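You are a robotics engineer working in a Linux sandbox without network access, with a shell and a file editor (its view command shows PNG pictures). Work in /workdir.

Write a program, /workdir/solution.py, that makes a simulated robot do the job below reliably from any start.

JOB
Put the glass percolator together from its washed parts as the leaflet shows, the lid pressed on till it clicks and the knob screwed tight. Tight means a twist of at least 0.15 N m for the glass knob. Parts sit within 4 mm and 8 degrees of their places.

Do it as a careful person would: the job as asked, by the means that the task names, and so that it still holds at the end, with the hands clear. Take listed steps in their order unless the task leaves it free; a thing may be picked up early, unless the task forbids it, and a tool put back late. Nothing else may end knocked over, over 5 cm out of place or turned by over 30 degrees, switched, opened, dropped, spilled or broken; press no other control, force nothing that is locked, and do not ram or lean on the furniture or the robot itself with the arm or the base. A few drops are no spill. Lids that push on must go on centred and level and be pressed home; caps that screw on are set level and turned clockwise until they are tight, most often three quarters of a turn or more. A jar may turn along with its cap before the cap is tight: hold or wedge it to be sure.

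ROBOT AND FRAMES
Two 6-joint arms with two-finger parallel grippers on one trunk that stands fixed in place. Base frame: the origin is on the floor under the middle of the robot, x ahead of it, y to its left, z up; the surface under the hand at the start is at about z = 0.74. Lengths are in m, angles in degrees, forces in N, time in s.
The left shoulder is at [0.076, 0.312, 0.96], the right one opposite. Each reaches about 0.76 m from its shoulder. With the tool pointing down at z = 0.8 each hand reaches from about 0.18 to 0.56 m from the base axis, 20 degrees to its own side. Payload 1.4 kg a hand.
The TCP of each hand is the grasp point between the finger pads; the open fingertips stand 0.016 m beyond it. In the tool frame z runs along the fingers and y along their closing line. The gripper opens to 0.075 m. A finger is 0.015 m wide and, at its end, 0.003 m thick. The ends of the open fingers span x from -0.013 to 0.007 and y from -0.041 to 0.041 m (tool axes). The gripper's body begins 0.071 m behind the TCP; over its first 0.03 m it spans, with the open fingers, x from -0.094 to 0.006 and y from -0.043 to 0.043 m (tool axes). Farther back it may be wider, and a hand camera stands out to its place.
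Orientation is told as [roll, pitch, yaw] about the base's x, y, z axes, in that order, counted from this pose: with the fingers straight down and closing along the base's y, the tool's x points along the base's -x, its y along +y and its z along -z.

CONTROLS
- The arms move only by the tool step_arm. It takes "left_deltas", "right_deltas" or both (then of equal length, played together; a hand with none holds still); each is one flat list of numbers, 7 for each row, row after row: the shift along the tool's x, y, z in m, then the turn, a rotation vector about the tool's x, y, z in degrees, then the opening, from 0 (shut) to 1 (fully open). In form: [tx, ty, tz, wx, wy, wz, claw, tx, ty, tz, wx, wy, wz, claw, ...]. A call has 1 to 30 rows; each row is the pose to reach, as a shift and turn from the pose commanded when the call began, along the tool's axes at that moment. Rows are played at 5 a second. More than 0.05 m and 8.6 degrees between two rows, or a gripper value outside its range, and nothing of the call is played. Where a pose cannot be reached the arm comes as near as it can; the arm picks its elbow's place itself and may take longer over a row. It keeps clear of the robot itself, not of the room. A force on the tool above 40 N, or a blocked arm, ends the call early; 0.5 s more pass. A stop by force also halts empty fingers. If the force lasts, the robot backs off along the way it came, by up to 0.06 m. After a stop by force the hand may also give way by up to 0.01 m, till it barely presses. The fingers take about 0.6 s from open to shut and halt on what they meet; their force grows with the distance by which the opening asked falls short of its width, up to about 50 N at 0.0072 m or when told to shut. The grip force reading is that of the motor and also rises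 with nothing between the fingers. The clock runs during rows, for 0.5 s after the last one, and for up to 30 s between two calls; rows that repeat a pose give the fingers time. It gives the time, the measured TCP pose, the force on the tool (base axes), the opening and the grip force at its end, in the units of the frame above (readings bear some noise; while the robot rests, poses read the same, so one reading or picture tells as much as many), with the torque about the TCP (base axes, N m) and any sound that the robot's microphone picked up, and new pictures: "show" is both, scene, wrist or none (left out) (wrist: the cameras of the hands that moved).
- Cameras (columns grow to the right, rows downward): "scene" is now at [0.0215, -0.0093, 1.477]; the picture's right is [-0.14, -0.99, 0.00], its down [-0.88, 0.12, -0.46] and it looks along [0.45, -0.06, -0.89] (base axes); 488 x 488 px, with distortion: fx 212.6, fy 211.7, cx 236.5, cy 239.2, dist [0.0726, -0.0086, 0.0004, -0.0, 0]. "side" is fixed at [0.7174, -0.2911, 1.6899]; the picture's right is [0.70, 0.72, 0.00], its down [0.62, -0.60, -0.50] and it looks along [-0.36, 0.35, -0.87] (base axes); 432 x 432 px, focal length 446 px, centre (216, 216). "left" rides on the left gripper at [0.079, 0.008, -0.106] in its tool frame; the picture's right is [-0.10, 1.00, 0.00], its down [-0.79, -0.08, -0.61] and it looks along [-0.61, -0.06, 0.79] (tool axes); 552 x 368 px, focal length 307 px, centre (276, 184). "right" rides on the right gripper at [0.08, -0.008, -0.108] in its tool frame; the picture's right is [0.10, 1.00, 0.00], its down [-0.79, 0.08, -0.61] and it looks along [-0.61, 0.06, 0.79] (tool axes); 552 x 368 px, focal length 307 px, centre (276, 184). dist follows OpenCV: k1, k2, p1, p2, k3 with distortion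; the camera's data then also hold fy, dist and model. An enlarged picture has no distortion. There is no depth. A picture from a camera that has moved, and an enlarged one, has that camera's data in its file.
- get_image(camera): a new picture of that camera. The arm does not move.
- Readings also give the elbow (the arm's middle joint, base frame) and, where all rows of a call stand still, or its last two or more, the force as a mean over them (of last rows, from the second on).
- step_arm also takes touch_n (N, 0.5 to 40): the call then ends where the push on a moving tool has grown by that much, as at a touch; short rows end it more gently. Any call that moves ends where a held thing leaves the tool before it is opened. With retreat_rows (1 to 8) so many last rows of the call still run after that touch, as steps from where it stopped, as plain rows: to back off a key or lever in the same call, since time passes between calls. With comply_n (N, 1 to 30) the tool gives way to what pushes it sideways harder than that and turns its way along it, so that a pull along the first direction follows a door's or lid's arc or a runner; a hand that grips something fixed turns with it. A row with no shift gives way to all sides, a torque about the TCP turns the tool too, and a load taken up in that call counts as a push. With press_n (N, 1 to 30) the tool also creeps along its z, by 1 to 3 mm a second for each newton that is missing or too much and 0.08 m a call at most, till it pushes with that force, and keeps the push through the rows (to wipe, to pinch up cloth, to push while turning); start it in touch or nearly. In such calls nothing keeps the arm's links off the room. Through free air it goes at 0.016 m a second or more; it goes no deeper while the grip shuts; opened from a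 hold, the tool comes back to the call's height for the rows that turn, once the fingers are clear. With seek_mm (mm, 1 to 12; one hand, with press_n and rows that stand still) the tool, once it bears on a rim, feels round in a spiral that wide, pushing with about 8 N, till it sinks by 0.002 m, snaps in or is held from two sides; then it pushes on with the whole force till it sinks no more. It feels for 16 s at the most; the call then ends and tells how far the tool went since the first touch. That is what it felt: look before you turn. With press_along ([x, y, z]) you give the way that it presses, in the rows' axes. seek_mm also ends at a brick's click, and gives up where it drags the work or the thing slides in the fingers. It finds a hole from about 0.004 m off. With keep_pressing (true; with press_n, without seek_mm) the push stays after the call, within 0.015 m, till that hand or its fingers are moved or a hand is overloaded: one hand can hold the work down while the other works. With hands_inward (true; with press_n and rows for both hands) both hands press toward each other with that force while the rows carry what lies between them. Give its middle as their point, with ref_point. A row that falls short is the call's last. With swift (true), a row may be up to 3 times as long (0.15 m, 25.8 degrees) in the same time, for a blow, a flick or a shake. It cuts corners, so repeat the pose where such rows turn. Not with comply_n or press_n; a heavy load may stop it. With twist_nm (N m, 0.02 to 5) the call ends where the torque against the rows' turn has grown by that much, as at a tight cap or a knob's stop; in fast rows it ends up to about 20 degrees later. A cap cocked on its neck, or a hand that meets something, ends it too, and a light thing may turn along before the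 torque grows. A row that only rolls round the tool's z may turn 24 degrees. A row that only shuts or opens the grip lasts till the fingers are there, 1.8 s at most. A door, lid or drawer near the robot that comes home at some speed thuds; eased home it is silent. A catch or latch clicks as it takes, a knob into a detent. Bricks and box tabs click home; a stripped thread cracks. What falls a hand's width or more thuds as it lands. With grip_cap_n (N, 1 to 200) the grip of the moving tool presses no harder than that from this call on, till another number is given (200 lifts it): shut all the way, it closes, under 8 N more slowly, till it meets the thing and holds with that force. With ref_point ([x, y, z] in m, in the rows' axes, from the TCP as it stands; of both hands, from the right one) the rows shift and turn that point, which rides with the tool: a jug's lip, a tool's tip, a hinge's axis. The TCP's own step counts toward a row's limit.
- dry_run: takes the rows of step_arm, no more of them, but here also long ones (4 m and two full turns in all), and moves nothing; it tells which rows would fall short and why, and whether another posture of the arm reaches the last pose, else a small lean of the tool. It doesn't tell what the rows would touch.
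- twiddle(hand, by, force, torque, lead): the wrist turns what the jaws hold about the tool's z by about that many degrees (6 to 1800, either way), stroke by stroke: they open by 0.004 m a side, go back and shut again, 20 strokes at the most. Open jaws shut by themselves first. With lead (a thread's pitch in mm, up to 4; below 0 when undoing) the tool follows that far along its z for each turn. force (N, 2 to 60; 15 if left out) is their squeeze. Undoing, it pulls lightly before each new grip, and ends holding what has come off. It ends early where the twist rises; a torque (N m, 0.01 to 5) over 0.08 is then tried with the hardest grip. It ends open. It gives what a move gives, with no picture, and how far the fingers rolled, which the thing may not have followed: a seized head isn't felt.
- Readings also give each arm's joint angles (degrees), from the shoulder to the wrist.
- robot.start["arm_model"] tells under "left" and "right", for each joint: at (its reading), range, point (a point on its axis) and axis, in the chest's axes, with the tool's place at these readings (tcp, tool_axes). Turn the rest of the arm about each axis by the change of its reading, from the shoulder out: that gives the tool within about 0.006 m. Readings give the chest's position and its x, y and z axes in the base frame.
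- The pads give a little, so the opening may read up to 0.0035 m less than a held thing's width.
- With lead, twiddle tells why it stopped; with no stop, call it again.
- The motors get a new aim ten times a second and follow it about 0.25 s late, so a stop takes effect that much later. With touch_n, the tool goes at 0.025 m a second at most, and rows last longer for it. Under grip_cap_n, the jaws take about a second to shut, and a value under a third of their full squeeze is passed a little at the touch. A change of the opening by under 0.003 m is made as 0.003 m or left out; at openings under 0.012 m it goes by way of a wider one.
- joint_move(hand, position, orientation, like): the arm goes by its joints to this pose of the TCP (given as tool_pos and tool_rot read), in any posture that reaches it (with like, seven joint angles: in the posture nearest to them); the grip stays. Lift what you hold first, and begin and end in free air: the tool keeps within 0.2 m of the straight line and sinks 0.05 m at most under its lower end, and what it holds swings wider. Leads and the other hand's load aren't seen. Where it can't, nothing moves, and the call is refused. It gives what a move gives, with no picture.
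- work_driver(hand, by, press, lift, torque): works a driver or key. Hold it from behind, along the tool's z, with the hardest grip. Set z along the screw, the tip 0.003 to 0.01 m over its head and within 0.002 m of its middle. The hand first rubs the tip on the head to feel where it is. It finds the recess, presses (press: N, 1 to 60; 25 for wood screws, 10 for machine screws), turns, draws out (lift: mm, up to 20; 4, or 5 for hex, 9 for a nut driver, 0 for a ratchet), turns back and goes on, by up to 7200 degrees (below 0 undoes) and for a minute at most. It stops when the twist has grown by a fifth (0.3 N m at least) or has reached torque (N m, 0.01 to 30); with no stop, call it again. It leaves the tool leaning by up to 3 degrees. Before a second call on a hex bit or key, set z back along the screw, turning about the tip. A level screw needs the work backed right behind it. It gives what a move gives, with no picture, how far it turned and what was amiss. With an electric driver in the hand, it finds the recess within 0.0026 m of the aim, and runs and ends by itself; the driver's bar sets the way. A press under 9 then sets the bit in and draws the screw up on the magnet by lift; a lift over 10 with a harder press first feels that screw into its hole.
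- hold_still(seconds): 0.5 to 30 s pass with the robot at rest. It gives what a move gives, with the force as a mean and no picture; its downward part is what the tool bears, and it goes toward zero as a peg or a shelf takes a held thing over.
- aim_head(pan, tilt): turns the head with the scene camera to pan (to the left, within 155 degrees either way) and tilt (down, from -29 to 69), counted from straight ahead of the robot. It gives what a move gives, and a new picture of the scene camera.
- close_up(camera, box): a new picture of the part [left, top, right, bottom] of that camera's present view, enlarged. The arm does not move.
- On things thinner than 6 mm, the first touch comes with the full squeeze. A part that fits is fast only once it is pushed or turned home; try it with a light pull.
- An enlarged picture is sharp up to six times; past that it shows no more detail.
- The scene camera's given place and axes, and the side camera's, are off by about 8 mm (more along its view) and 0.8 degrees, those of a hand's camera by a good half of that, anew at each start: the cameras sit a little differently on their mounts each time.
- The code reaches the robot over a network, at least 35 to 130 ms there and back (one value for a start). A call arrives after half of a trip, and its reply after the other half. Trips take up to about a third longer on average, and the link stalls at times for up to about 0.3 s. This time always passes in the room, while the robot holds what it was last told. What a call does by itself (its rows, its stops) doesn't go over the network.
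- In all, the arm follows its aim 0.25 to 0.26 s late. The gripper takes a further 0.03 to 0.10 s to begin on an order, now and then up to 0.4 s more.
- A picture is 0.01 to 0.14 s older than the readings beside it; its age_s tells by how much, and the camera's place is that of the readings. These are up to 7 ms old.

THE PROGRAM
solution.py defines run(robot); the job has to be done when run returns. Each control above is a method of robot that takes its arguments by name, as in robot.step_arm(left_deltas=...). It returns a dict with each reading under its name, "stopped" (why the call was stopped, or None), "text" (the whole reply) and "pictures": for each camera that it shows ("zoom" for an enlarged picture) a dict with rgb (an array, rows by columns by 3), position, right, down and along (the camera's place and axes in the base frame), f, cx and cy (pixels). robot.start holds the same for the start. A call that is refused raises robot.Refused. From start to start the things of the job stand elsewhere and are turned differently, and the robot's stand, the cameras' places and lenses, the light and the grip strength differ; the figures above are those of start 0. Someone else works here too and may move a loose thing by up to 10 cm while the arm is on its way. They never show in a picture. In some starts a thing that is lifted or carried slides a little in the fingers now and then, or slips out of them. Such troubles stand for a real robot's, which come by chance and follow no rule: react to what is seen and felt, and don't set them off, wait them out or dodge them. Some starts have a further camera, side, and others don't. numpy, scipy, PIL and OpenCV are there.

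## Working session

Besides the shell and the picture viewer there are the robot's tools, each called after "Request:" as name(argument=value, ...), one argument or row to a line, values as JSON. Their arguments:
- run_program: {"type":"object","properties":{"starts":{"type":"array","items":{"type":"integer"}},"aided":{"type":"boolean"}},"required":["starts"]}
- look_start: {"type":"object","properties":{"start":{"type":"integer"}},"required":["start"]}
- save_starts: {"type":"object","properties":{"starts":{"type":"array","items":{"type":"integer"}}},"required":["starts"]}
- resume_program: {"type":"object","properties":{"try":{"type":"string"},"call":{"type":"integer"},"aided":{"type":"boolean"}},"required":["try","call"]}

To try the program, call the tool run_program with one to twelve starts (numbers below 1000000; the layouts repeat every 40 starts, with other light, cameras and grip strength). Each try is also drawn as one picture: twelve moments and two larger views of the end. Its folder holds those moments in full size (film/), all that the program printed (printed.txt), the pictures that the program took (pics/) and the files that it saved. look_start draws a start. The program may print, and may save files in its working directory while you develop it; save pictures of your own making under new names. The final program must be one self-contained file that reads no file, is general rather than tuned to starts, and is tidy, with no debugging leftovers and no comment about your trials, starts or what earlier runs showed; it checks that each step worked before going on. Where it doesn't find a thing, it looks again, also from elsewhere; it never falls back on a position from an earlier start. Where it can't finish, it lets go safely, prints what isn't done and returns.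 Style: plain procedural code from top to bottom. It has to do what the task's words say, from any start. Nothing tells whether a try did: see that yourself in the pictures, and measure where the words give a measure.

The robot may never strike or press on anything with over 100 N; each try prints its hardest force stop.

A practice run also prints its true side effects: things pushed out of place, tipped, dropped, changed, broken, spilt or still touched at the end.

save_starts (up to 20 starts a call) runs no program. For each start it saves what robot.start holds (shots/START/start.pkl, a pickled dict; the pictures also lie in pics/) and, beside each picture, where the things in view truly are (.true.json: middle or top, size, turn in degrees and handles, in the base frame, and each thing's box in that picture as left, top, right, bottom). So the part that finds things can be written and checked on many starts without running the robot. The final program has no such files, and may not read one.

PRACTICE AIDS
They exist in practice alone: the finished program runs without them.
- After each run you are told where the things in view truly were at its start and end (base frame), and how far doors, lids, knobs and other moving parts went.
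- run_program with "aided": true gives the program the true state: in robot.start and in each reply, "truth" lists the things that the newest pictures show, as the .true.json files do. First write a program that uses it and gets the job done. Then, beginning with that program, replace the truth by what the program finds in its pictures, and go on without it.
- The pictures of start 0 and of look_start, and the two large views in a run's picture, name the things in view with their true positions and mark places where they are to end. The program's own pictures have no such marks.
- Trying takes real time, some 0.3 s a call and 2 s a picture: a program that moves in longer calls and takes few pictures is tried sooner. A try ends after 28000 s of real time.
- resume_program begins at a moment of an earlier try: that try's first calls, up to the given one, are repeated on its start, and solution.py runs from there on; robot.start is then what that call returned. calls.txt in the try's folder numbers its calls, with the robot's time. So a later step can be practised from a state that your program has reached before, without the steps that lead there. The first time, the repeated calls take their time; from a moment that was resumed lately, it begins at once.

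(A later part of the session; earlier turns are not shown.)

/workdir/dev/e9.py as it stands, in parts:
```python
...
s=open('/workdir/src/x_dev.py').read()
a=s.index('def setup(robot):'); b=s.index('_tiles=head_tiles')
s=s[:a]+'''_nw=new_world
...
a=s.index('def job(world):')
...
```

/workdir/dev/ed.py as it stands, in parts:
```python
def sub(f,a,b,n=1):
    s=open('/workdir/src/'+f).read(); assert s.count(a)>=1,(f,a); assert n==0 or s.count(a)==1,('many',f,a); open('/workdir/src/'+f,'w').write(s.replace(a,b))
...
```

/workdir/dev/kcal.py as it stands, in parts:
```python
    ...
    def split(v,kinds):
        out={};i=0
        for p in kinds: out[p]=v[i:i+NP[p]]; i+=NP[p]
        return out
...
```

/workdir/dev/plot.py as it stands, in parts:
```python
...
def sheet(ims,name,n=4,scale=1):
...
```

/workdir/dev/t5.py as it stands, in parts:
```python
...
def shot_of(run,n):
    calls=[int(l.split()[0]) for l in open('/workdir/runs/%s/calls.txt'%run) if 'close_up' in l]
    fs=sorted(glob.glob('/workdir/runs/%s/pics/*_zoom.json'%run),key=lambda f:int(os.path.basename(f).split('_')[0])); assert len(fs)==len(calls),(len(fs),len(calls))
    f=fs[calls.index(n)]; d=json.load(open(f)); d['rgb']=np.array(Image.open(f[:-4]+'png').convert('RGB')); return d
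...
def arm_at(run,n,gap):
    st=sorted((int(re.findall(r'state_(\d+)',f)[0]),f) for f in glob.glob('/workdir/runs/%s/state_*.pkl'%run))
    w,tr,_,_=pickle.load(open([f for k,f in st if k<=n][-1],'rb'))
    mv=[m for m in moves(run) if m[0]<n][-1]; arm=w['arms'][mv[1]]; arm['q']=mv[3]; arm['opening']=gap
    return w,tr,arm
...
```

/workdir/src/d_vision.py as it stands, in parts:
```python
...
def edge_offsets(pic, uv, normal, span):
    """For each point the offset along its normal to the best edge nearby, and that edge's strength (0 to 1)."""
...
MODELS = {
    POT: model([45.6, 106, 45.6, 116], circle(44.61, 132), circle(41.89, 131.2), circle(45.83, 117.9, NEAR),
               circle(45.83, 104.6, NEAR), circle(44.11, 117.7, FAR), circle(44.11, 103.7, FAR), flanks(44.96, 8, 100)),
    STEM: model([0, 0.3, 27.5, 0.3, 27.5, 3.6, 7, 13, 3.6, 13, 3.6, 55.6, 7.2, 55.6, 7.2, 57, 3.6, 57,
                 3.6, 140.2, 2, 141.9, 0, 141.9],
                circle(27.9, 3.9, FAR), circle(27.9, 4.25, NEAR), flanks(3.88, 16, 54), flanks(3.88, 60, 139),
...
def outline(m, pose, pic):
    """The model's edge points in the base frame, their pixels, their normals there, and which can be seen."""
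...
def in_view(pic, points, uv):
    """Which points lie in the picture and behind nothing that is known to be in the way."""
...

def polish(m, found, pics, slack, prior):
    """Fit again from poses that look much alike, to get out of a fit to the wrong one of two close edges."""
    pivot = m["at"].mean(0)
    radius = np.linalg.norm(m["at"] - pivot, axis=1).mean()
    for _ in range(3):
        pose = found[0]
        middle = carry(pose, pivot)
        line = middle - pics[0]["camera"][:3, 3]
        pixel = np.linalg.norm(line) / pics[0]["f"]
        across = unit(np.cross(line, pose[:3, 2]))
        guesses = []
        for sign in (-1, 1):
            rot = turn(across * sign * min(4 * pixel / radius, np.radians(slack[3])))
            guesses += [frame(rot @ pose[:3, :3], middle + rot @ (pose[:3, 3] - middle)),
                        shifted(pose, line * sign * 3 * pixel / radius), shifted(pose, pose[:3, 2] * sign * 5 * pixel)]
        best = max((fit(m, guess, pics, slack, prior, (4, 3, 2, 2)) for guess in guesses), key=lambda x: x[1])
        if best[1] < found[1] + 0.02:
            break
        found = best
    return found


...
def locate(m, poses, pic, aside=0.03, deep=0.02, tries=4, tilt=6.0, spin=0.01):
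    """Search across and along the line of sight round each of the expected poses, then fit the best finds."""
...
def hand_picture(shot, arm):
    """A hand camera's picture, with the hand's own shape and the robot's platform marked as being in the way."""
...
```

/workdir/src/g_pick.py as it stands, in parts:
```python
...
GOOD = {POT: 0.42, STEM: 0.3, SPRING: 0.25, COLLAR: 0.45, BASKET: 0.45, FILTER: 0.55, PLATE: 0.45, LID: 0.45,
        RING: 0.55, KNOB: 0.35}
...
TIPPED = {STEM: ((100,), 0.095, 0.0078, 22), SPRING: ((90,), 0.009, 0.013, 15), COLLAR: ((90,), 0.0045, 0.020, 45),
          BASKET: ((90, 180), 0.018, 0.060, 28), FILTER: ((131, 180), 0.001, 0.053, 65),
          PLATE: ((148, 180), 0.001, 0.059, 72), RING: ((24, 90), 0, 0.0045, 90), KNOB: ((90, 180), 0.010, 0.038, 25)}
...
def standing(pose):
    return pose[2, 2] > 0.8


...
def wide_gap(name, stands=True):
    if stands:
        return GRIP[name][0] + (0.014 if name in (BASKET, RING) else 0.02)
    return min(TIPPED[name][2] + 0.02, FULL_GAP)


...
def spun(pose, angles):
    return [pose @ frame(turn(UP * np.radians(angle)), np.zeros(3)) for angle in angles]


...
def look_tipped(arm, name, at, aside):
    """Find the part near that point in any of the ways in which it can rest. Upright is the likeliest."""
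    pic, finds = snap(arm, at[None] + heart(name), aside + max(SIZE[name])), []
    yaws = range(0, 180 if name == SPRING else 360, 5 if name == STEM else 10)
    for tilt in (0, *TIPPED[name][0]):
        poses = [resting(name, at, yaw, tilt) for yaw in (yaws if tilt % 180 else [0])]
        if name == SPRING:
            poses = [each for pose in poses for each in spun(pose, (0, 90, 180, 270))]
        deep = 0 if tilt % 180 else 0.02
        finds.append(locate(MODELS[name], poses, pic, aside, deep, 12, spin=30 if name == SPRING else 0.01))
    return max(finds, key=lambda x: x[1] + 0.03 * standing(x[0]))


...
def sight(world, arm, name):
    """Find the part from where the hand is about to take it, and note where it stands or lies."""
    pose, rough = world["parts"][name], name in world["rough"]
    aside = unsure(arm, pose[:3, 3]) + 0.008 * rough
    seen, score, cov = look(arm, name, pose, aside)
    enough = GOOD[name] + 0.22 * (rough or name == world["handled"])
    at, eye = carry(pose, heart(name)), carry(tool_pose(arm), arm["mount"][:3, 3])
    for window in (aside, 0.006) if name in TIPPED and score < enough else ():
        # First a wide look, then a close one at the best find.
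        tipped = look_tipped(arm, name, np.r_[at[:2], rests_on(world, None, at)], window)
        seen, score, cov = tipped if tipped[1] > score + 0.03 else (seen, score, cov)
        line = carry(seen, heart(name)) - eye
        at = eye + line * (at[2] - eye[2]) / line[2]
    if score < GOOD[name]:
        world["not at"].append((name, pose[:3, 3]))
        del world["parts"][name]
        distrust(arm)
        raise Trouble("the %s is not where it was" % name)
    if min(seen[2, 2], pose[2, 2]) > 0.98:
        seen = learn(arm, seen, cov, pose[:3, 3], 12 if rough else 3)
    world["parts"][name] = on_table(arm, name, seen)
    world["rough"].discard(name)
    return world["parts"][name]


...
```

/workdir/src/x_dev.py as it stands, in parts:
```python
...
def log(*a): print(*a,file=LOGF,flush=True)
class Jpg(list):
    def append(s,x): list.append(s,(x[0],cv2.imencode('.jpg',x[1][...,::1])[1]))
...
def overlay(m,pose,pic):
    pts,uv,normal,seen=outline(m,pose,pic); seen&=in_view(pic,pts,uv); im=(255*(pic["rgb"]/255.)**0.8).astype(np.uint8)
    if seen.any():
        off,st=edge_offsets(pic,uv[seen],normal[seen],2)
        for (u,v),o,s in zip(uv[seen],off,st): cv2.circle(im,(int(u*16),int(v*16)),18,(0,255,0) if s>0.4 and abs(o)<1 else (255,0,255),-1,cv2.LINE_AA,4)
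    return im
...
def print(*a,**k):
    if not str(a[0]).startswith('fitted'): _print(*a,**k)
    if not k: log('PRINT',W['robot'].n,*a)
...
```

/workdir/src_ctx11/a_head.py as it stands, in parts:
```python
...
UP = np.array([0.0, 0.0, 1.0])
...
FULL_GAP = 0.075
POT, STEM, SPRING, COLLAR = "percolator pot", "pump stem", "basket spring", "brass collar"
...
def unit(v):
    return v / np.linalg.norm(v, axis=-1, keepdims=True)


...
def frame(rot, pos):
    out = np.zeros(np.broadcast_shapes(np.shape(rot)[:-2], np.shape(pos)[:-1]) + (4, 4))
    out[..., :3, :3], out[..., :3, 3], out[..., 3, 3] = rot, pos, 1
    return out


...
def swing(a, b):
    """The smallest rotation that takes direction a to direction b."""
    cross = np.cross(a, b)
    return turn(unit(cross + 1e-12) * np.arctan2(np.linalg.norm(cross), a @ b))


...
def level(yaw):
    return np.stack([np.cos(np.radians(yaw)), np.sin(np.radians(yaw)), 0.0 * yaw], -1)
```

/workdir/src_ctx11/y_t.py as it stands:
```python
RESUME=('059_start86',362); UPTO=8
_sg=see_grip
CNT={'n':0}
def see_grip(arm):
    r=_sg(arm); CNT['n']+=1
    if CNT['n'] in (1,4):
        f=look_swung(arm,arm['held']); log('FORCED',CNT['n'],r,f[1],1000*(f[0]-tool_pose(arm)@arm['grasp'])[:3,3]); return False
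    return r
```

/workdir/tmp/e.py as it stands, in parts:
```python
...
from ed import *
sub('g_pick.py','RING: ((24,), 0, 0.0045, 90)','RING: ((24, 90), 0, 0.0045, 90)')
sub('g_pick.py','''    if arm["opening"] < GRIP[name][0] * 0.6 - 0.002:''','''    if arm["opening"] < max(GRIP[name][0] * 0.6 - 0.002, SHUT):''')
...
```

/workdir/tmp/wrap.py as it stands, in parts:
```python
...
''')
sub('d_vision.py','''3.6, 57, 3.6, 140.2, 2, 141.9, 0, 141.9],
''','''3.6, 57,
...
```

```bash
cd /workdir; sed -n 238,275p runs/067_start81/log.txt | cut -c1-200; awk '$1>=544 && $1<=563' runs/067_start81/moves.txt | cut -c1-220; sed -n '/STATE.*collar/,/picked collar/p' runs/067_start80/log.txt | cut -c1-200
```

```text
STATE 523 glass knob
  523 route knob cost=0.02 left=0.0 yaw=24.71 pitch=-22.0 goal=0.0
   look glass knob s0.64 d [-0.52 -1.28  0.38] tilt [0.15 0.28]
   look glass knob s0.67 d [-0.16  0.17 -0.31] tilt [-0.23 -0.06]
   look glass knob s0.65 d [-0.33  0.99  0.6 ] tilt [-0.05  0.15]
   look glass knob s0.58 d [ 0.02 -0.11  0.2 ] tilt [-0.31  0.02]
  543 picked knob grasp=[ 4.28 -0.14 21.04] open=36.6 pitch=-22.04 roll=0.19 true-pot [  14.55 -126.06] z 45 tilt 1 | bel [  13.42 -126.83   44.39] F [-0.  1. -0.] yaws [153.0, 118.0, 36.0]
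   look glass knob s0.59 d [ 0.38  0.39 -0.46] tilt [0.73 0.15]
   look pot lid s0.67 d [-1.17 -1.58 -0.87] tilt [-0.07  0.2 ]
   look glass knob s0.57 d [ 0.05  0.09 -0.02] tilt [-0.37 -0.53]
   look pot lid s0.61 d [-0.04  1.08  0.19] tilt [-0.06 -0.14]
  550 line knob step=[ 0.11  0.92 -0.4 ] miss=1.72 q=[36.79 42.32 59.01 59.   87.7  -0.3 ]
   look glass knob s0.56 d [ 0.33  0.27 -0.23] tilt [-0.85 -0.92]
   look pot lid s0.63 d [ 0.52 -0.39  0.13] tilt [-0.14 -0.2 ]
  557 line knob step=[-0.07  0.89  0.1 ] miss=0.49 q=[36.87 42.31 58.98 58.57 87.61 -0.4 ]
  560 entered knob ok=0.0 true-pot [1.55 1.94] z 159 tilt 0 | bel [  2.26   2.05 156.76] F [-3. -2. -2.] yaws [167.0, 118.0, 36.0]
  561 lowered knob  true-pot [2.55 2.94] z 160 tilt 1 | bel [  2.26   2.05 156.76] F [-3. -2. -2.] yaws [167.0, 118.0, 36.0]
PRINT 561 glass knob: the glass knob does not go on
  562 trouble knob  true-pot [2.55 2.94] z 160 tilt 1 | bel [  2.26   2.05 156.76] F [-3. -2. -2.] yaws [167.0, 118.0, 36.0]
survey {'pot': [20.0, 12.0, 0.0]}
   look glass knob s0.59 d [-0.22 -0.16  0.13] tilt [0.27 0.05]
   look pot lid s0.65 d [-0.63  0.7   1.11] tilt [-0.07  0.05]
   look glass knob s0.57 d [ 0.17  0.15 -0.09] tilt [-0.08 -0.3 ]
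   look pot lid s0.62 d [0.69 0.03 0.26] tilt [-0.09 -0.11]
  583 line knob step=[-0.14  1.03 -0.03] miss=1.04 q=[36.84 43.77 56.   61.22 87.79 -0.1 ]
   look glass knob s0.53 d [-0.13 -0.12  0.1 ] tilt [-0.09 -0.28]
   look pot lid s0.67 d [-1.07  1.03 -0.15] tilt [-0.05 -0.12]
  586 line knob step=[ 0.19  1.03 -0.06] miss=1.45 q=[36.68 43.76 56.08 61.2  87.81 -0.  ]
   look glass knob s0.56 d [ 0.13  0.13 -0.1 ] tilt [-0.17 -0.34]
   look pot lid s0.65 d [ 0.93 -0.66  0.14] tilt [-0.14 -0.12]
  589 line knob step=[-0.13  1.02 -0.04] miss=0.96 q=[36.89 43.76 56.05 61.16 87.8  -0.1 ]
   look glass knob s0.57 d [-0.05 -0.07  0.04] tilt [-0.26 -0.35]
   look pot lid s0.65 d [ 0.04 -0.65 -0.17] tilt [-0.08 -0.1 ]
  599 line knob step=[-0.04  1.02 -0.03] miss=0.3 q=[36.73 43.71 56.19 61.08 87.79 -0.1 ]
  604 entered knob ok=1.0 true-pot [-1.45 -0.06] z 154 tilt 1 | bel [ -0.62   1.35 154.48] F [ 0. -1. -1.] yaws [167.0, 118.0, 36.0]
  605 lowered knob  true-pot [-1.45 -0.06] z 154 tilt 1 | bel [ -0.62   1.35 154.48] F [ 0. -1. -1.] yaws [167.0, 118.0, 36.0]
  608 released knob  true-pot [-0.45 -0.06] z 153 tilt 0 F [-3. -2. -1.] yaws [165.0, 118.0, 36.0]
   look pot lid s0.82 d [-0.33  0.83  0.26] tilt [-0.04  0.03]
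544 r come_to_pot>travel>travel>glide n18 aim [33.01 38.46 62.57 61.06 85.31 -4.06] q [32.54 37.28 63.49 60.2  85.78 -4.3 ] tcp [465.8 -22.4 944. ] F [-1.  0. -1.] sag [ 0.02 -0.11 -0.33 -0.01  0.    0.03]
547 r advance>place>reach>glide n7 aim [37.33 43.92 54.66 62.94 89.    0.66] q [36.72 42.61 55.78 61.97 87.39 -0.4 ] tcp [463.4  17.3 939.1] F [-2. -2. -1.] sag [ 0.02 -0.18 -0.24 -0.1   0.    0.03]
548 r place>line_up>reach>glide n6 aim [37.04 40.52 59.99 57.3  89.16  0.43] q [36.79 42.32 59.01 59.   87.7  -0.3 ] tcp [463.6  17.  927.2] F [2. 1. 0.] sag [ 0.04 -0.2  -0.23 -0.14  0.08  0.06]
551 r advance>place>line_up>creep n3 aim [37.73 42.13 58.84 56.94 87.78 -0.24] q [37.19 42.33 58.96 58.23 87.7  -0.3 ] tcp [464.2  21.9 928. ] F [ 0.  1. -1.] sag [ 0.04 -0.2  -0.17 -0.21  0.08  0.06]
552 r advance>place>line_up>creep n3 aim [36.07 42.13 58.84 59.95 87.78 -0.24] q [36.72 42.38 58.88 58.68 87.59 -0.3 ] tcp [465.2  17.9 927.6] F [-0.  0. -1.] sag [ 0.04 -0.2  -0.17 -0.21  0.08  0.06]
553 r advance>place>line_up>creep n3 aim [37.59 42.13 58.84 58.39 87.78 -0.24] q [37.05 42.34 58.98 58.62 87.61 -0.3 ] tcp [463.4  20.1 927.5] F [ 0.  0. -0.] sag [ 0.04 -0.2  -0.17 -0.21  0.08  0.06]
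554 r advance>place>line_up>creep n3 aim [36.19 42.13 58.84 58.39 87.78 -0.24] q [36.83 42.32 58.98 58.56 87.69 -0.3 ] tcp [464.9  18.5 927.7] F [0. 0. 0.] sag [ 0.04 -0.2  -0.17 -0.21  0.08  0.06]
555 r advance>place>line_up>creep n3 aim [37.49 42.13 58.84 58.39 87.78 -0.24] q [36.87 42.31 58.98 58.57 87.61 -0.4 ] tcp [464.6  18.8 927.7] F [1. 0. 0.] sag [ 0.04 -0.2  -0.17 -0.21  0.08  0.06]
558 r finish_step>advance>place>sink n6 aim [36.9  44.52 58.81 58.36 87.69 -0.34] q [36.83 43.88 58.54 58.84 87.69 -0.4 ] tcp [464.7  18.1 916.7] F [-4. -3. -1.] sag [ 0.04 -0.2  -0.17 -0.21  0.08  0.06]
559 r finish_step>advance>place>sink n1 aim [36.86 43.68 58.37 58.64 87.77 -0.34] q [36.9  43.86 57.94 58.86 87.8  -0.4 ] tcp [466.4  19.8 919.9] F [-3. -2. -2.] sag [ 0.04 -0.2  -0.17 -0.21  0.08  0.06]
563 r recover>back_off>back_off>glide n7 aim [36.86 45.81 50.74 65.38 87.82 -0.44] q [36.86 44.41 52.18 63.87 87.71 -0.4 ] tcp [467.   20.3 941.2] F [ 0. -0.  0.] sag [ 0.04 -0.2  -0.17 -0.21  0.08  0.06]
STATE 110 brass collar
  hand view 117 [0.36 0.21 1.04]
  hand view 124 [ 0.38 -0.15  1.04]
  hand view 130 [0.17 0.17 1.06]
  130 route collar cost=6.08 left=1.0 yaw=-12.97 pitch=28.0 goal=[  0.34   0.18   0.74 -23.22  28.  ]
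   look brass collar s0.80 d [-5.66  7.56 -0.46] tilt [ 5.18 -0.25]
   look brass collar s0.02 d [ 0.07  0.05 -0.39] tilt [ 6.13 -0.56]
   look brass collar s0.06 d [10.21  4.68 -1.35] tilt [7.29 1.59]
PRINT 135 brass collar: the brass collar is not under the hand
  136 trouble collar  true-pot [-224.45  277.85] z 0 tilt 0 F [-1. -1.  0.]
survey {'pot': [-6.0, 7.0, 0.0], 'lid': [-9.0, 14.0, 0.0], 'knob': [-11.0, 17.0, 0.0], 'ring': [-1.0, 9.0, 0.0], 'filter': [-12.0, 15.0, 0.0], 'basket': [-13.0, 12.0, 0.0], 'plate': [-2.0, 8.0, 0.0]}
  hand view 153 [0.36 0.21 1.03]
  hand view 160 [ 0.38 -0.16  1.04]
  hand view 166 [0.18 0.17 1.06]
  166 route collar cost=6.95 left=1.0 yaw=1.94 pitch=28.0 goal=[ 0.34  0.48  0.74 32.72 28.  ]
   look brass collar s0.79 d [-3.66  6.45  0.  ] tilt [ 4.47 -2.35]
   look brass collar s0.03 d [-0.2  -0.09  0.61] tilt [ 4.14 -2.13]
   look brass collar s0.06 d [ 12.8    2.93 -13.94] tilt [ 1.94 -5.82]
PRINT 171 brass collar: the brass collar is not under the hand
  172 trouble collar  true-pot [-224.45  277.85] z 0 tilt 0 F [ 0.  0. -1.]
survey {'pot': [-6.0, 7.0, 0.0], 'lid': [-9.0, 14.0, 0.0], 'knob': [-11.0, 17.0, 0.0], 'ring': [-1.0, 9.0, 0.0], 'basket': [-13.0, 12.0, 0.0], 'filter': [-12.0, 15.0, 0.0], 'plate': [-2.0, 8.0, 0.0]}
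  hand view 189 [0.36 0.21 1.03]
  hand view 196 [ 0.38 -0.16  1.04]
  hand view 202 [0.18 0.17 1.06]
  202 route collar cost=8.15 left=1.0 yaw=16.98 pitch=36.0 goal=[ 0.34  0.45  0.74 58.16 36.  ]
   look brass collar s0.67 d [-2.24  5.27  1.47] tilt [-0.4   2.95]
   look brass collar s0.82 d [-0.79  0.17 -0.28] tilt [-2.86 -0.43]
   look brass collar s0.83 d [0.09 0.85 0.13] tilt [-0.18 -1.26]
   look brass collar s0.82 d [-0.06  0.09 -0.64] tilt [-0.43 -1.  ]
  220 picked collar grasp=[-6.37  0.23 17.14] open=19.2 pitch=36.55 roll=-0.88 true-pot [-181.45  280.85] z 45 tilt 1 | bel [-178.11  287.42   45.3 ] F [ 1. -0.  0.]
```

```bash
cd /workdir; cat dev/t7.py; ls runs/067_start81/pics | head -5; ls runs/067_start81/pics | wc -l; grep -h "tipped" runs/0[4-6]*/log.txt | awk '{print $2,$3}' | sort | uniq -c
```

```text
from t5 import *
ims=[]
for a in sys.argv[1:]:
    run,n,short=a.split(':'); n=int(n); name=[x for x in ORDER if x.split()[1]==short][0]
    w,tr,arm=arm_at(run,n,min(wide_gap(name)+0.015,FULL_GAP)); pic=hand_picture(shot_of(run,n),arm)
    at=w['parts'][name][:3,3] if name in w['parts'] else tpose(tr,name)[:3,3]
    r=rests(name,pic,at,0.03); best=max(r[1:],key=lambda x:x[1][1])
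    for t,x in (r[0],best): ims.append(overlay(MODELS[name],x[0],pic,'%s %d %.2f'%(a,t,x[1]))); print(a,t,x[1],1000*(x[0][:3,3]-at),x[0][:3,2])
sheet(ims,'/workdir/tmp/a.png',2,1)
000_left.json
000_left.png
000_right.json
000_right.png
000_scene.json
580
     30 basket spring
      5 brass collar
     14 coffee basket
     12 glass knob
      4 mesh filter
      1 pump stem
      8 sealing ring
      2 spreader plate
```

```bash
cd /workdir; cat dev/t5.py; grep "tipped" runs/0[4-6]*/log.txt | cut -c6-140; cat runs/067_start81/calls.txt | sed -n 195,203p | cut -c1-150
```

```text
from rt import *
from PIL import Image
import rt
def shot_of(run,n):
    calls=[int(l.split()[0]) for l in open('/workdir/runs/%s/calls.txt'%run) if 'close_up' in l]
    fs=sorted(glob.glob('/workdir/runs/%s/pics/*_zoom.json'%run),key=lambda f:int(os.path.basename(f).split('_')[0])); assert len(fs)==len(calls),(len(fs),len(calls))
    f=fs[calls.index(n)]; d=json.load(open(f)); d['rgb']=np.array(Image.open(f[:-4]+'png').convert('RGB')); return d
def moves(run):
    out=[]
    for l in open('/workdir/runs/%s/moves.txt'%run):
        m=re.match(r'(\d+) (\w) (\S+) .* q \[(.*?)\]',l); out.append((int(m[1]),{'l':'left','r':'right'}[m[2]],m[3],np.array(m[4].split(),float)))
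    return out
def arm_at(run,n,gap):
    st=sorted((int(re.findall(r'state_(\d+)',f)[0]),f) for f in glob.glob('/workdir/runs/%s/state_*.pkl'%run))
    w,tr,_,_=pickle.load(open([f for k,f in st if k<=n][-1],'rb'))
    mv=[m for m in moves(run) if m[0]<n][-1]; arm=w['arms'][mv[1]]; arm['q']=mv[3]; arm['opening']=gap
    return w,tr,arm
def overlay(m,pose,pic,txt):
    pts,uv,normal,seen=outline(m,pose,pic); seen&=in_view(pic,pts,uv); im=(255*(pic["rgb"]/255.)**0.8).astype(np.uint8)
    if seen.any():
        off,st=edge_offsets(pic,uv[seen],normal[seen],2)
        for (u,v),o,s in zip(uv[seen],off,st): cv2.circle(im,(int(u*16),int(v*16)),18,(0,255,0) if s>0.4 and abs(o)<1 else (255,0,255),-1,cv2.LINE_AA,4)
    im=np.ascontiguousarray(im[::-1,::-1]); cv2.putText(im,txt,(4,18),0,0.6,(255,255,0),2); return im
def rests(name,pic,at,aside=0.03):
    out=[]
    for tilt in (0,*TIPPED[name][0]):
        yaws=range(0,180 if name==SPRING else 360,5 if name==STEM else 10)
        poses=[resting(name,at,yaw,tilt) for yaw in (yaws if tilt%180 else [0])]
        if name==SPRING: poses=[e for p in poses for e in spun(p,(0,90,180,270))]
        out.append((tilt,locate(MODELS[name],poses,pic,aside,0 if tilt%180 else 0.02,12 if tilt%180 else 4,spin=30 if name==SPRING else 0.01)))
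    return out
if __name__=='__main__':
    ims=[]
    for n,rel in ((413,(93.8,-20.8)),(416,(93.8,-20.8)),(441,(95.8,-107.8)),(466,(-154.2,-406.8)),(469,(-154.2,-406.8)),(554,(-119.2,16.2))):
        run='064_start126'; w,tr,arm=arm_at(run,n,0.073); pic=hand_picture(shot_of(run,n),arm); at=np.r_[tpose(tr,POT)[:2,3]+np.array(rel)/1000,TABLE]
        for tilt,r in rests(KNOB,pic,at):
            print(n,tilt,'%.2f'%r[1],1000*(carry(r[0],heart(KNOB))-at),r[0][:3,2]); ims.append(overlay(MODELS[KNOB],r[0],pic,'%d %d %.2f'%(n,tilt,r[1])))
    sheet(ims,'/workdir/tmp/a.png',3,0.6)
045_start19/log.txt:  tipped brass collar s0.13 at [525.49 138.58 753.12] axis [ 0.49 -0.87 -0.  ]
045_start21/log.txt:  tipped basket spring s0.35 at [386.9  256.38 739.68] axis [ 0.19  0.98 -0.02]
045_start21/log.txt:  tipped mesh filter s0.45 at [ 395.18 -349.98  768.66] axis [-0.04 -0.11 -0.99]
045_start21/log.txt:  tipped mesh filter s0.27 at [ 401.37 -344.04  770.64] axis [-0.25 -0.71 -0.66]
045_start21/log.txt:  tipped spreader plate s0.37 at [300.32 155.71 765.96] axis [-0.42 -0.07 -0.9 ]
045_start21/log.txt:  tipped glass knob s0.29 at [ 442.45 -206.42  771.59] axis [ 0.96  0.27 -0.  ]
045_start21/log.txt:  tipped glass knob s0.20 at [ 435.07 -233.58  751.16] axis [0.22 0.98 0.05]
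045_start4/log.txt:  tipped basket spring s0.33 at [499.29 178.75 745.92] axis [-0.94  0.34  0.08]
050_start25/log.txt:  tipped coffee basket s0.74 at [412.52 -91.13 771.29] axis [ 1.    0.06 -0.01]
050_start25/log.txt:  tipped coffee basket s0.61 at [ 443.7  -414.85  762.72] axis [ 0.96 -0.28 -0.07]
050_start25/log.txt:  tipped coffee basket s0.61 at [ 437.15 -413.23  762.52] axis [ 0.96 -0.28 -0.07]
050_start25/log.txt:  tipped coffee basket s0.68 at [ 438.21 -414.35  762.55] axis [ 0.95 -0.29 -0.08]
050_start25/log.txt:  tipped coffee basket s0.48 at [ 416.75 -409.37  731.4 ] axis [ 0.89 -0.45 -0.01]
050_start46/log.txt:  tipped basket spring s0.18 at [517.69 -94.94 742.2 ] axis [1.   0.01 0.  ]
050_start46/log.txt:  tipped basket spring s0.15 at [328.46 358.33 757.74] axis [-0.82  0.58  0.01]
050_start46/log.txt:  tipped basket spring s0.19 at [281.44 237.84 779.12] axis [-0.92  0.4   0.03]
050_start46/log.txt:  tipped basket spring s0.18 at [295.06 302.08 796.48] axis [-0.31  0.95 -0.  ]
050_start46/log.txt:  tipped basket spring s0.16 at [394.54 348.36 759.56] axis [-0.37  0.93 -0.06]
050_start46/log.txt:  tipped basket spring s0.10 at [384.06 348.06 742.82] axis [0.3  0.95 0.01]
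050_start50/log.txt:  tipped sealing ring s0.89 at [218.25 409.35 760.42] axis [ 0.34 -0.22  0.91]
050_start60/log.txt:  tipped basket spring s0.30 at [619.99 176.32 745.81] axis [-0.97  0.23  0.03]
050_start66/log.txt:  tipped basket spring s0.36 at [497.4  231.21 744.41] axis [-0.68  0.73 -0.01]
050_start66/log.txt:  tipped basket spring s0.16 at [453.31 222.52 774.29] axis [-0.8   0.6   0.02]
050_start66/log.txt:  tipped basket spring s0.44 at [470.52 237.1  746.52] axis [-0.31  0.95  0.  ]
053_start25/log.txt:  tipped coffee basket s0.77 at [ 438.46 -416.71  763.86] axis [ 0.96 -0.28 -0.06]
053_start25/log.txt:  tipped coffee basket s0.45 at [ 329.92 -188.68  773.03] axis [ 0.33 -0.94 -0.07]
053_start25/log.txt:  tipped coffee basket s0.43 at [ 360.54 -203.9   804.91] axis [0.01 1.   0.01]
055_start41/log.txt:  tipped basket spring s0.43 at [421.6  331.58 730.84] axis [0.05 0.07 1.  ]
055_start48/log.txt:  tipped pump stem s0.27 at [370.62  -5.91 762.65] axis [-0.05 -0.01  1.  ]
055_start62/log.txt:  tipped basket spring s0.47 at [563.89 210.97 747.21] axis [0.79 0.61 0.01]
058_start40/log.txt:  tipped brass collar s0.27 at [323.22 255.02 747.18] axis [-0.93  0.36 -0.13]
058_start40/log.txt:  tipped brass collar s0.40 at [343.53 248.69 736.47] axis [-0.82 -0.57 -0.06]
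058_start40/log.txt:  tipped brass collar s0.63 at [178.5  299.31 739.78] axis [0.01 0.01 1.  ]
058_start47/log.txt:  tipped coffee basket s0.19 at [540.61  -1.48 779.02] axis [-0.66 -0.75  0.  ]
058_start53/log.txt:  tipped spreader plate s0.20 at [585.49  89.91 747.2 ] axis [-0.01  0.51 -0.86]
058_start54/log.txt:  tipped glass knob s0.13 at [ 231.29 -343.72  761.44] axis [ 1.   -0.04 -0.06]
059_start57/log.txt:  tipped glass knob s0.52 at [ 281.28 -215.34  741.62] axis [-0.01  0.01  1.  ]
059_start61/log.txt:  tipped mesh filter s0.21 at [ 399.8  -374.24  773.27] axis [ 0.38  0.64 -0.66]
059_start67/log.txt:  tipped basket spring s0.39 at [282.78 231.76 742.13] axis [ 0.01 -0.04  1.  ]
061_start86/log.txt:  tipped sealing ring s0.35 at [692.6 -44.5 765.6] axis [ 0.41 -0.06  0.91]
061_start86/log.txt:  tipped sealing ring s0.67 at [680.14  28.73 777.66] axis [ 0.4  -0.07  0.92]
061_start86/log.txt:  tipped sealing ring s0.21 at [464.86 130.29 797.54] axis [0.26 0.27 0.93]
061_start86/log.txt:  tipped sealing ring s0.70 at [702.22   4.6  754.17] axis [ 0.34 -0.04  0.94]
061_start86/log.txt:  tipped sealing ring s0.36 at [683.85 -35.92 751.62] axis [-0.46  0.22  0.86]
061_start86/log.txt:  tipped sealing ring s0.66 at [659.65   2.15 777.3 ] axis [ 0.4  -0.06  0.91]
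063_start86/log.txt:  tipped sealing ring s0.95 at [302.13 453.22 759.62] axis [-0.87 -0.49  0.  ]
063_start86/log.txt:  tipped glass knob s0.24 at [490.77  34.25 739.97] axis [-0.92  0.39  0.08]
064_start100/log.txt:  tipped brass collar s0.24 at [670.66  61.16 773.42] axis [ 0.98 -0.18 -0.04]
064_start102/log.txt:  tipped basket spring s0.45 at [556.94 224.93 746.15] axis [0.8  0.6  0.01]
064_start102/log.txt:  tipped basket spring s0.55 at [343.87 363.94 744.94] axis [-0.17  0.99  0.02]
064_start102/log.txt:  tipped mesh filter s0.11 at [ 510.72 -295.29  763.46] axis [ 0.12  0.74 -0.66]
064_start106/log.txt:  tipped basket spring s0.26 at [499.25 228.89 737.86] axis [-0.74  0.66 -0.11]
064_start106/log.txt:  tipped basket spring s0.10 at [353.75 257.9  772.06] axis [ 0.02  1.   -0.  ]
064_start106/log.txt:  tipped basket spring s0.12 at [355.65 198.45 724.34] axis [-1.    0.07 -0.03]
064_start106/log.txt:  tipped basket spring s0.55 at [ 726.55 -313.32  789.64] axis [ 1.    0.07 -0.06]
064_start106/log.txt:  tipped basket spring s0.31 at [505.17 222.05 735.1 ] axis [-0.7   0.71 -0.01]
064_start126/log.txt:  tipped glass knob s0.82 at [554.52 -92.75 771.89] axis [ 0.01 -0.06 -1.  ]
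064_start126/log.txt:  tipped glass knob s0.46 at [ 559.36 -177.26  743.89] axis [ 0.95  0.25 -0.16]
064_start126/log.txt:  tipped glass knob s0.42 at [ 305.21 -481.57  728.48] axis [-0.04  0.05  1.  ]
064_start90/log.txt:  tipped coffee basket s0.17 at [485.17 148.47 761.85] axis [ 0.68 -0.73  0.02]
065_start106/log.txt:  tipped basket spring s0.27 at [500.39 225.59 730.33] axis [-0.69  0.72  0.09]
065_start106/log.txt:  tipped basket spring s0.36 at [494.39 234.89 748.42] axis [-0.7   0.72 -0.06]
065_start106/log.txt:  tipped basket spring s0.29 at [496.91 231.52 742.54] axis [-0.69  0.72 -0.  ]
065_start106/log.txt:  tipped basket spring s0.38 at [494.8  234.72 748.23] axis [-0.7   0.71 -0.06]
065_start106/log.txt:  tipped basket spring s0.44 at [373.78  53.19 746.08] axis [-0.15  0.99  0.05]
065_start106/log.txt:  tipped basket spring s0.45 at [372.3   51.5  748.01] axis [-0.08  1.   -0.03]
066_start126/log.txt:  tipped glass knob s0.53 at [553.89 -93.98 738.89] axis [0.03 0.02 1.  ]
066_start126/log.txt:  tipped glass knob s0.57 at [554.57 -94.18 738.63] axis [-0.    0.03  1.  ]
066_start126/log.txt:  tipped glass knob s0.53 at [ 431.95 -271.27  739.29] axis [-0.02 -0.01  1.  ]
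066_start126/log.txt:  tipped glass knob s0.60 at [ 431.91 -271.36  739.18] axis [-0.02 -0.01  1.  ]
067_start81/log.txt:  tipped basket spring s0.41 at [431.12 342.9  738.41] axis [ 0.01 -0.    1.  ]
067_start81/log.txt:  tipped basket spring s0.52 at [429.26 343.41 738.79] axis [ 0.01 -0.    1.  ]
067_start81/log.txt:  tipped coffee basket s0.76 at [ 545.62 -248.19  806.78] axis [-0.19  0.96  0.2 ]
067_start81/log.txt:  tipped coffee basket s0.18 at [ 665.09 -210.8   775.  ] axis [0.98 0.19 0.03]
067_start81/log.txt:  tipped coffee basket s0.13 at [ 590.6  -127.5   771.58] axis [-0.96 -0.29 -0.04]
067_start81/log.txt:  tipped coffee basket s0.09 at [ 555.16 -138.04  772.97] axis [0.94 0.33 0.03]
195 271.4 s step_arm
196 278.0 s step_arm
197 278.9 s step_arm
198 279.0 s close_up
199 279.7 s close_up
200 280.5 s close_up
201 290.9 s step_arm
202 292.5 s step_arm
203 292.6 s close_up
```

```bash
cd /workdir; python3 - <<'E'
import sys; sys.path.insert(0,'dev')
from ed import *
sub('d_vision.py','''def polish(m, found''','''def least_found(m, pose, pic):
    """The share of the model's edges that is found, among those that run in the direction where it is least."""
    points, uv, normal, seen = outline(m, pose, pic)
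    seen &= in_view(pic, points, uv)
    if seen.sum() < 8:
        return 0.0
    offsets, strengths = edge_offsets(pic, uv[seen], normal[seen], 2)
    facing = (normal[seen] @ level(np.arange(0, 180, 15.0))[:, :2].T) ** 4 + 1e-9
    return ((strengths / (1 + offsets ** 4)) @ facing / facing.sum(0)).min()


def polish(m, found''')
E
echo > src/y_t.py; dev/b.sh x_dev.py y_t.py; cat dev/rt.py | head -20
cat > dev/t8.py <<'E'
from t5 import *
ims=[]
for run in ['067_start81','050_start25','053_start25','064_start106','064_start102','055_start62','050_start60','050_start66','050_start50','058_start40','064_start126','059_start57']:
    try: calls=[int(l.split()[0]) for l in open('/workdir/runs/%s/calls.txt'%run) if 'close_up' in l]
    except Exception as e: print(run,e); continue
    n=0
    for l in open('/workdir/runs/%s/log.txt'%run):
        m=re.match(r'\s*(?:PRINT |STATE )?(\d+) ',l)
        if m: n=int(m[1])
        m=re.match(r'\s*tipped (.*) s(\S+) at \[(.*?)\] axis \[(.*?)\]',l)
        if not m or float(m[2])<0.25: continue
        name=m[1]; at=np.array(m[3].split(),float)/1000; ax=unit(np.array(m[4].split(),float))
        best=None
        for k in [c for c in calls if c>n][:3]:
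            try:
                w,tr,arm=arm_at(run,k,min(wide_gap(name)+0.015,FULL_GAP)); pic=hand_picture(shot_of(run,k),arm)
            except Exception as e: print(run,'err',e); break
            pose=frame(swing(UP,ax),at)
            r=locate(MODELS[name],spun(pose,range(0,360,45) if name==SPRING else [0]),pic,0.012,0.01,8,spin=30 if name==SPRING else 0.01)
            if best is None or abs(r[1]-float(m[2]))<abs(best[0][1]-float(m[2])): best=r,pic,k
        if best:
            r,pic,k=best; e=least_found(MODELS[name],r[0],pic)
            print(run,k,name,m[2],'%.2f least %.2f ratio %.2f'%(r[1],e,e/max(r[1],.01)),flush=True)
            ims.append(cv2.resize(overlay(MODELS[name],r[0],pic,'%s %d %.2f %.2f'%(run[-5:],k,r[1],e)),(552,368)))
sheet(ims,'/workdir/tmp/a.png',5,0.55)
E
cd dev; timeout 550 python3 t8.py
```

```text
from sv import *
use('j_route.py')
import sv
def note(*a,**k): global LAST; LAST=k
class R: pass
def make(s):
    r=R(); r.start=pickle.load(open('/workdir/shots/%d/start.pkl'%s,'rb')); T={}
    for f in glob.glob('/workdir/shots/%d/pics/*.true.json'%s):
        for t in json.load(open(f))['things']: T[t['name']]=t
    arms={h:new_arm(r,h) for h in HANDS}
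    for h,o in zip(HANDS,HANDS[::-1]): arms[h]['other']=arms[o]; ready_arm(arms[h])
    if s in logs(): w=world_of(s)[0]
    else: w={'stack':{},'boxes':[],'spots':np.array([[x, y, TABLE] for x in np.arange(0.3, 0.55, 0.03) for y in np.arange(-0.48, 0.5, 0.03)])}
    w['arms']=arms; w['margin']=0.016; w['failed']=[]; w['rough']=set(); w['not at']=[]; w['parts']={n:tpose(T,n) for n in SIZE}; w['board']=tpose(T,'draining board')
    if T[SPRING]['tilt']>45: w['parts'][SPRING]=resting(SPRING,np.r_[T[SPRING]['centre'][:2],TABLE],{22:35,26:135}[s],90)
    return w
if __name__=='__main__':
  if len(sys.argv)==1: print({n:[round(release_height(n,p),3) for p in PLACE_PITCHES] for n in ORDER[:6]})
  for s in (list(map(int,sys.argv[1:])) or range(28)):
    w=make(s); out=[]; t=time.time()
067_start81 59 basket spring 0.41 0.45 least 0.40 ratio 0.89
067_start81 61 basket spring 0.52 0.52 least 0.45 ratio 0.86
067_start81 199 coffee basket 0.76 0.91 least 0.10 ratio 0.11
050_start25 201 coffee basket 0.74 0.66 least 0.54 ratio 0.82
050_start25 239 coffee basket 0.61 0.61 least 0.43 ratio 0.71
050_start25 346 coffee basket 0.61 0.61 least 0.44 ratio 0.72
050_start25 428 coffee basket 0.68 0.66 least 0.51 ratio 0.77
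050_start25 611 coffee basket 0.48 0.24 least 0.20 ratio 0.82
053_start25 err (42, 141)
053_start25 err (42, 141)
053_start25 err (42, 141)
064_start106 103 basket spring 0.26 0.27 least 0.20 ratio 0.75
064_start106 218 basket spring 0.55 0.56 least 0.45 ratio 0.81
064_start106 251 basket spring 0.31 0.30 least 0.23 ratio 0.78
064_start102 64 basket spring 0.45 0.44 least 0.35 ratio 0.79
064_start102 97 basket spring 0.55 0.55 least 0.55 ratio 1.00
055_start62 63 basket spring 0.47 0.47 least 0.40 ratio 0.84
050_start60 70 basket spring 0.30 0.30 least 0.20 ratio 0.66
050_start66 70 basket spring 0.36 0.36 least 0.25 ratio 0.70
050_start66 104 basket spring 0.44 0.44 least 0.28 ratio 0.63
050_start50 466 sealing ring 0.89 0.89 least 0.86 ratio 0.97
058_start40 111 brass collar 0.27 0.30 least 0.01 ratio 0.02
058_start40 129 brass collar 0.40 0.22 least 0.04 ratio 0.17
058_start40 165 brass collar 0.63 0.63 least 0.53 ratio 0.83
064_start126 413 glass knob 0.82 0.48 least 0.44 ratio 0.92
064_start126 441 glass knob 0.46 0.36 least 0.34 ratio 0.95
064_start126 469 glass knob 0.42 0.33 least 0.25 ratio 0.76
059_start57 444 glass knob 0.52 0.52 least 0.49 ratio 0.94
```

View /workdir/tmp/a.png

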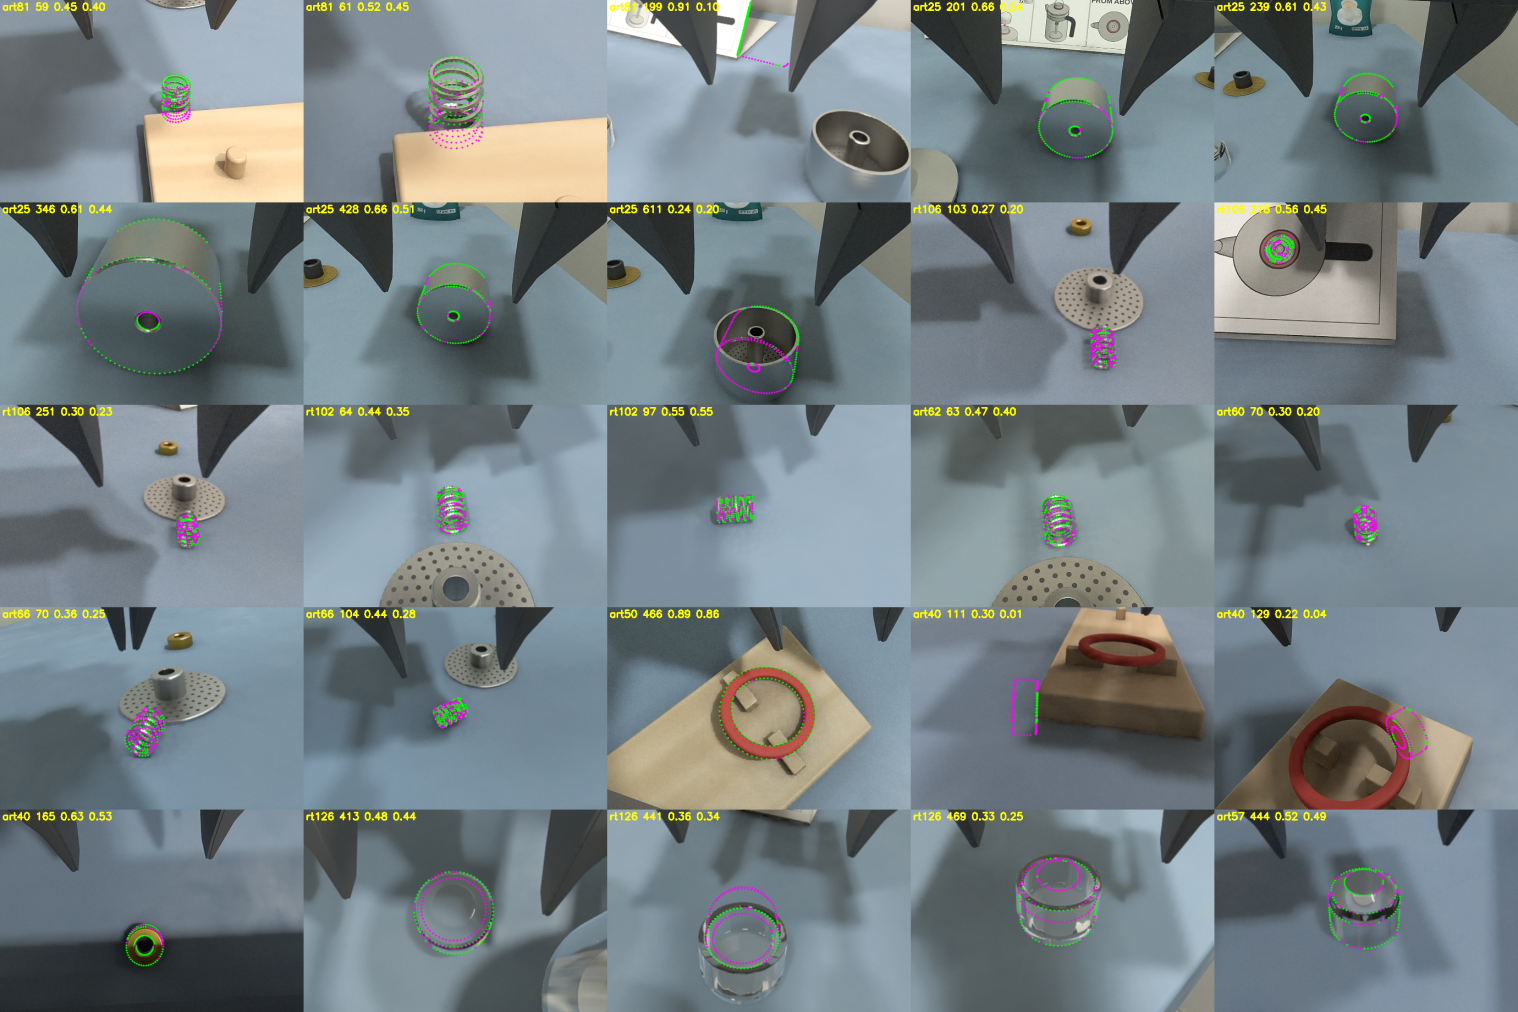

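```bash
cd /workdir; python3 - <<'E'
import sys; sys.path.insert(0,'dev')
from ed import *
sub('g_pick.py','''        finds.append(locate(MODELS[name], poses, pic, aside, deep, 12, spin=30 if name == SPRING else 0.01))
''','''        pose, score, cov = locate(MODELS[name], poses, pic, aside, deep, 12, spin=30 if name == SPRING else 0.01)
        # Seen edge on, the rims of a part fit any straight line.
        finds.append((pose, min(score, 2 * least_found(MODELS[name], pose, pic)), cov))
''')
sub('g_pick.py','''    enough = GOOD[name] + 0.22 * (rough or name == world["handled"])
    at, eye''','''    may_lie = name in TIPPED and (rough or name == world["handled"] or not standing(pose))
    at, eye''')
sub('g_pick.py','''if name in TIPPED and score < enough else ():''','''if may_lie and score < GOOD[name] + 0.22 else ():''')
E
dev/b.sh x_dev.py y_t.py; sed -n '/^def sight(/,/^def sight_again/p' src/g_pick.py
```

```text
def sight(world, arm, name):
    """Find the part from where the hand is about to take it, and note where it stands or lies."""
    pose, rough = world["parts"][name], name in world["rough"]
    aside = unsure(arm, pose[:3, 3]) + 0.008 * rough
    seen, score, cov = look(arm, name, pose, aside)
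    may_lie = name in TIPPED and (rough or name == world["handled"] or not standing(pose))
    at, eye = carry(pose, heart(name)), carry(tool_pose(arm), arm["mount"][:3, 3])
    for window in (aside, 0.006) if may_lie and score < GOOD[name] + 0.22 else ():
        # First a wide look, then a close one at the best find.
        tipped = look_tipped(arm, name, np.r_[at[:2], rests_on(world, None, at)], window)
        seen, score, cov = tipped if tipped[1] > score + 0.03 else (seen, score, cov)
        line = carry(seen, heart(name)) - eye
        at = eye + line * (at[2] - eye[2]) / line[2]
    if score < GOOD[name]:
        world["not at"].append((name, pose[:3, 3]))
        del world["parts"][name]
        distrust(arm)
        raise Trouble("the %s is not where it was" % name)
    if min(seen[2, 2], pose[2, 2]) > 0.98:
        seen = learn(arm, seen, cov, pose[:3, 3], 12 if rough else 3)
    world["parts"][name] = on_table(arm, name, seen)
    world["rough"].discard(name)
    return world["parts"][name]


def sight_again(arm, name, pose):
```

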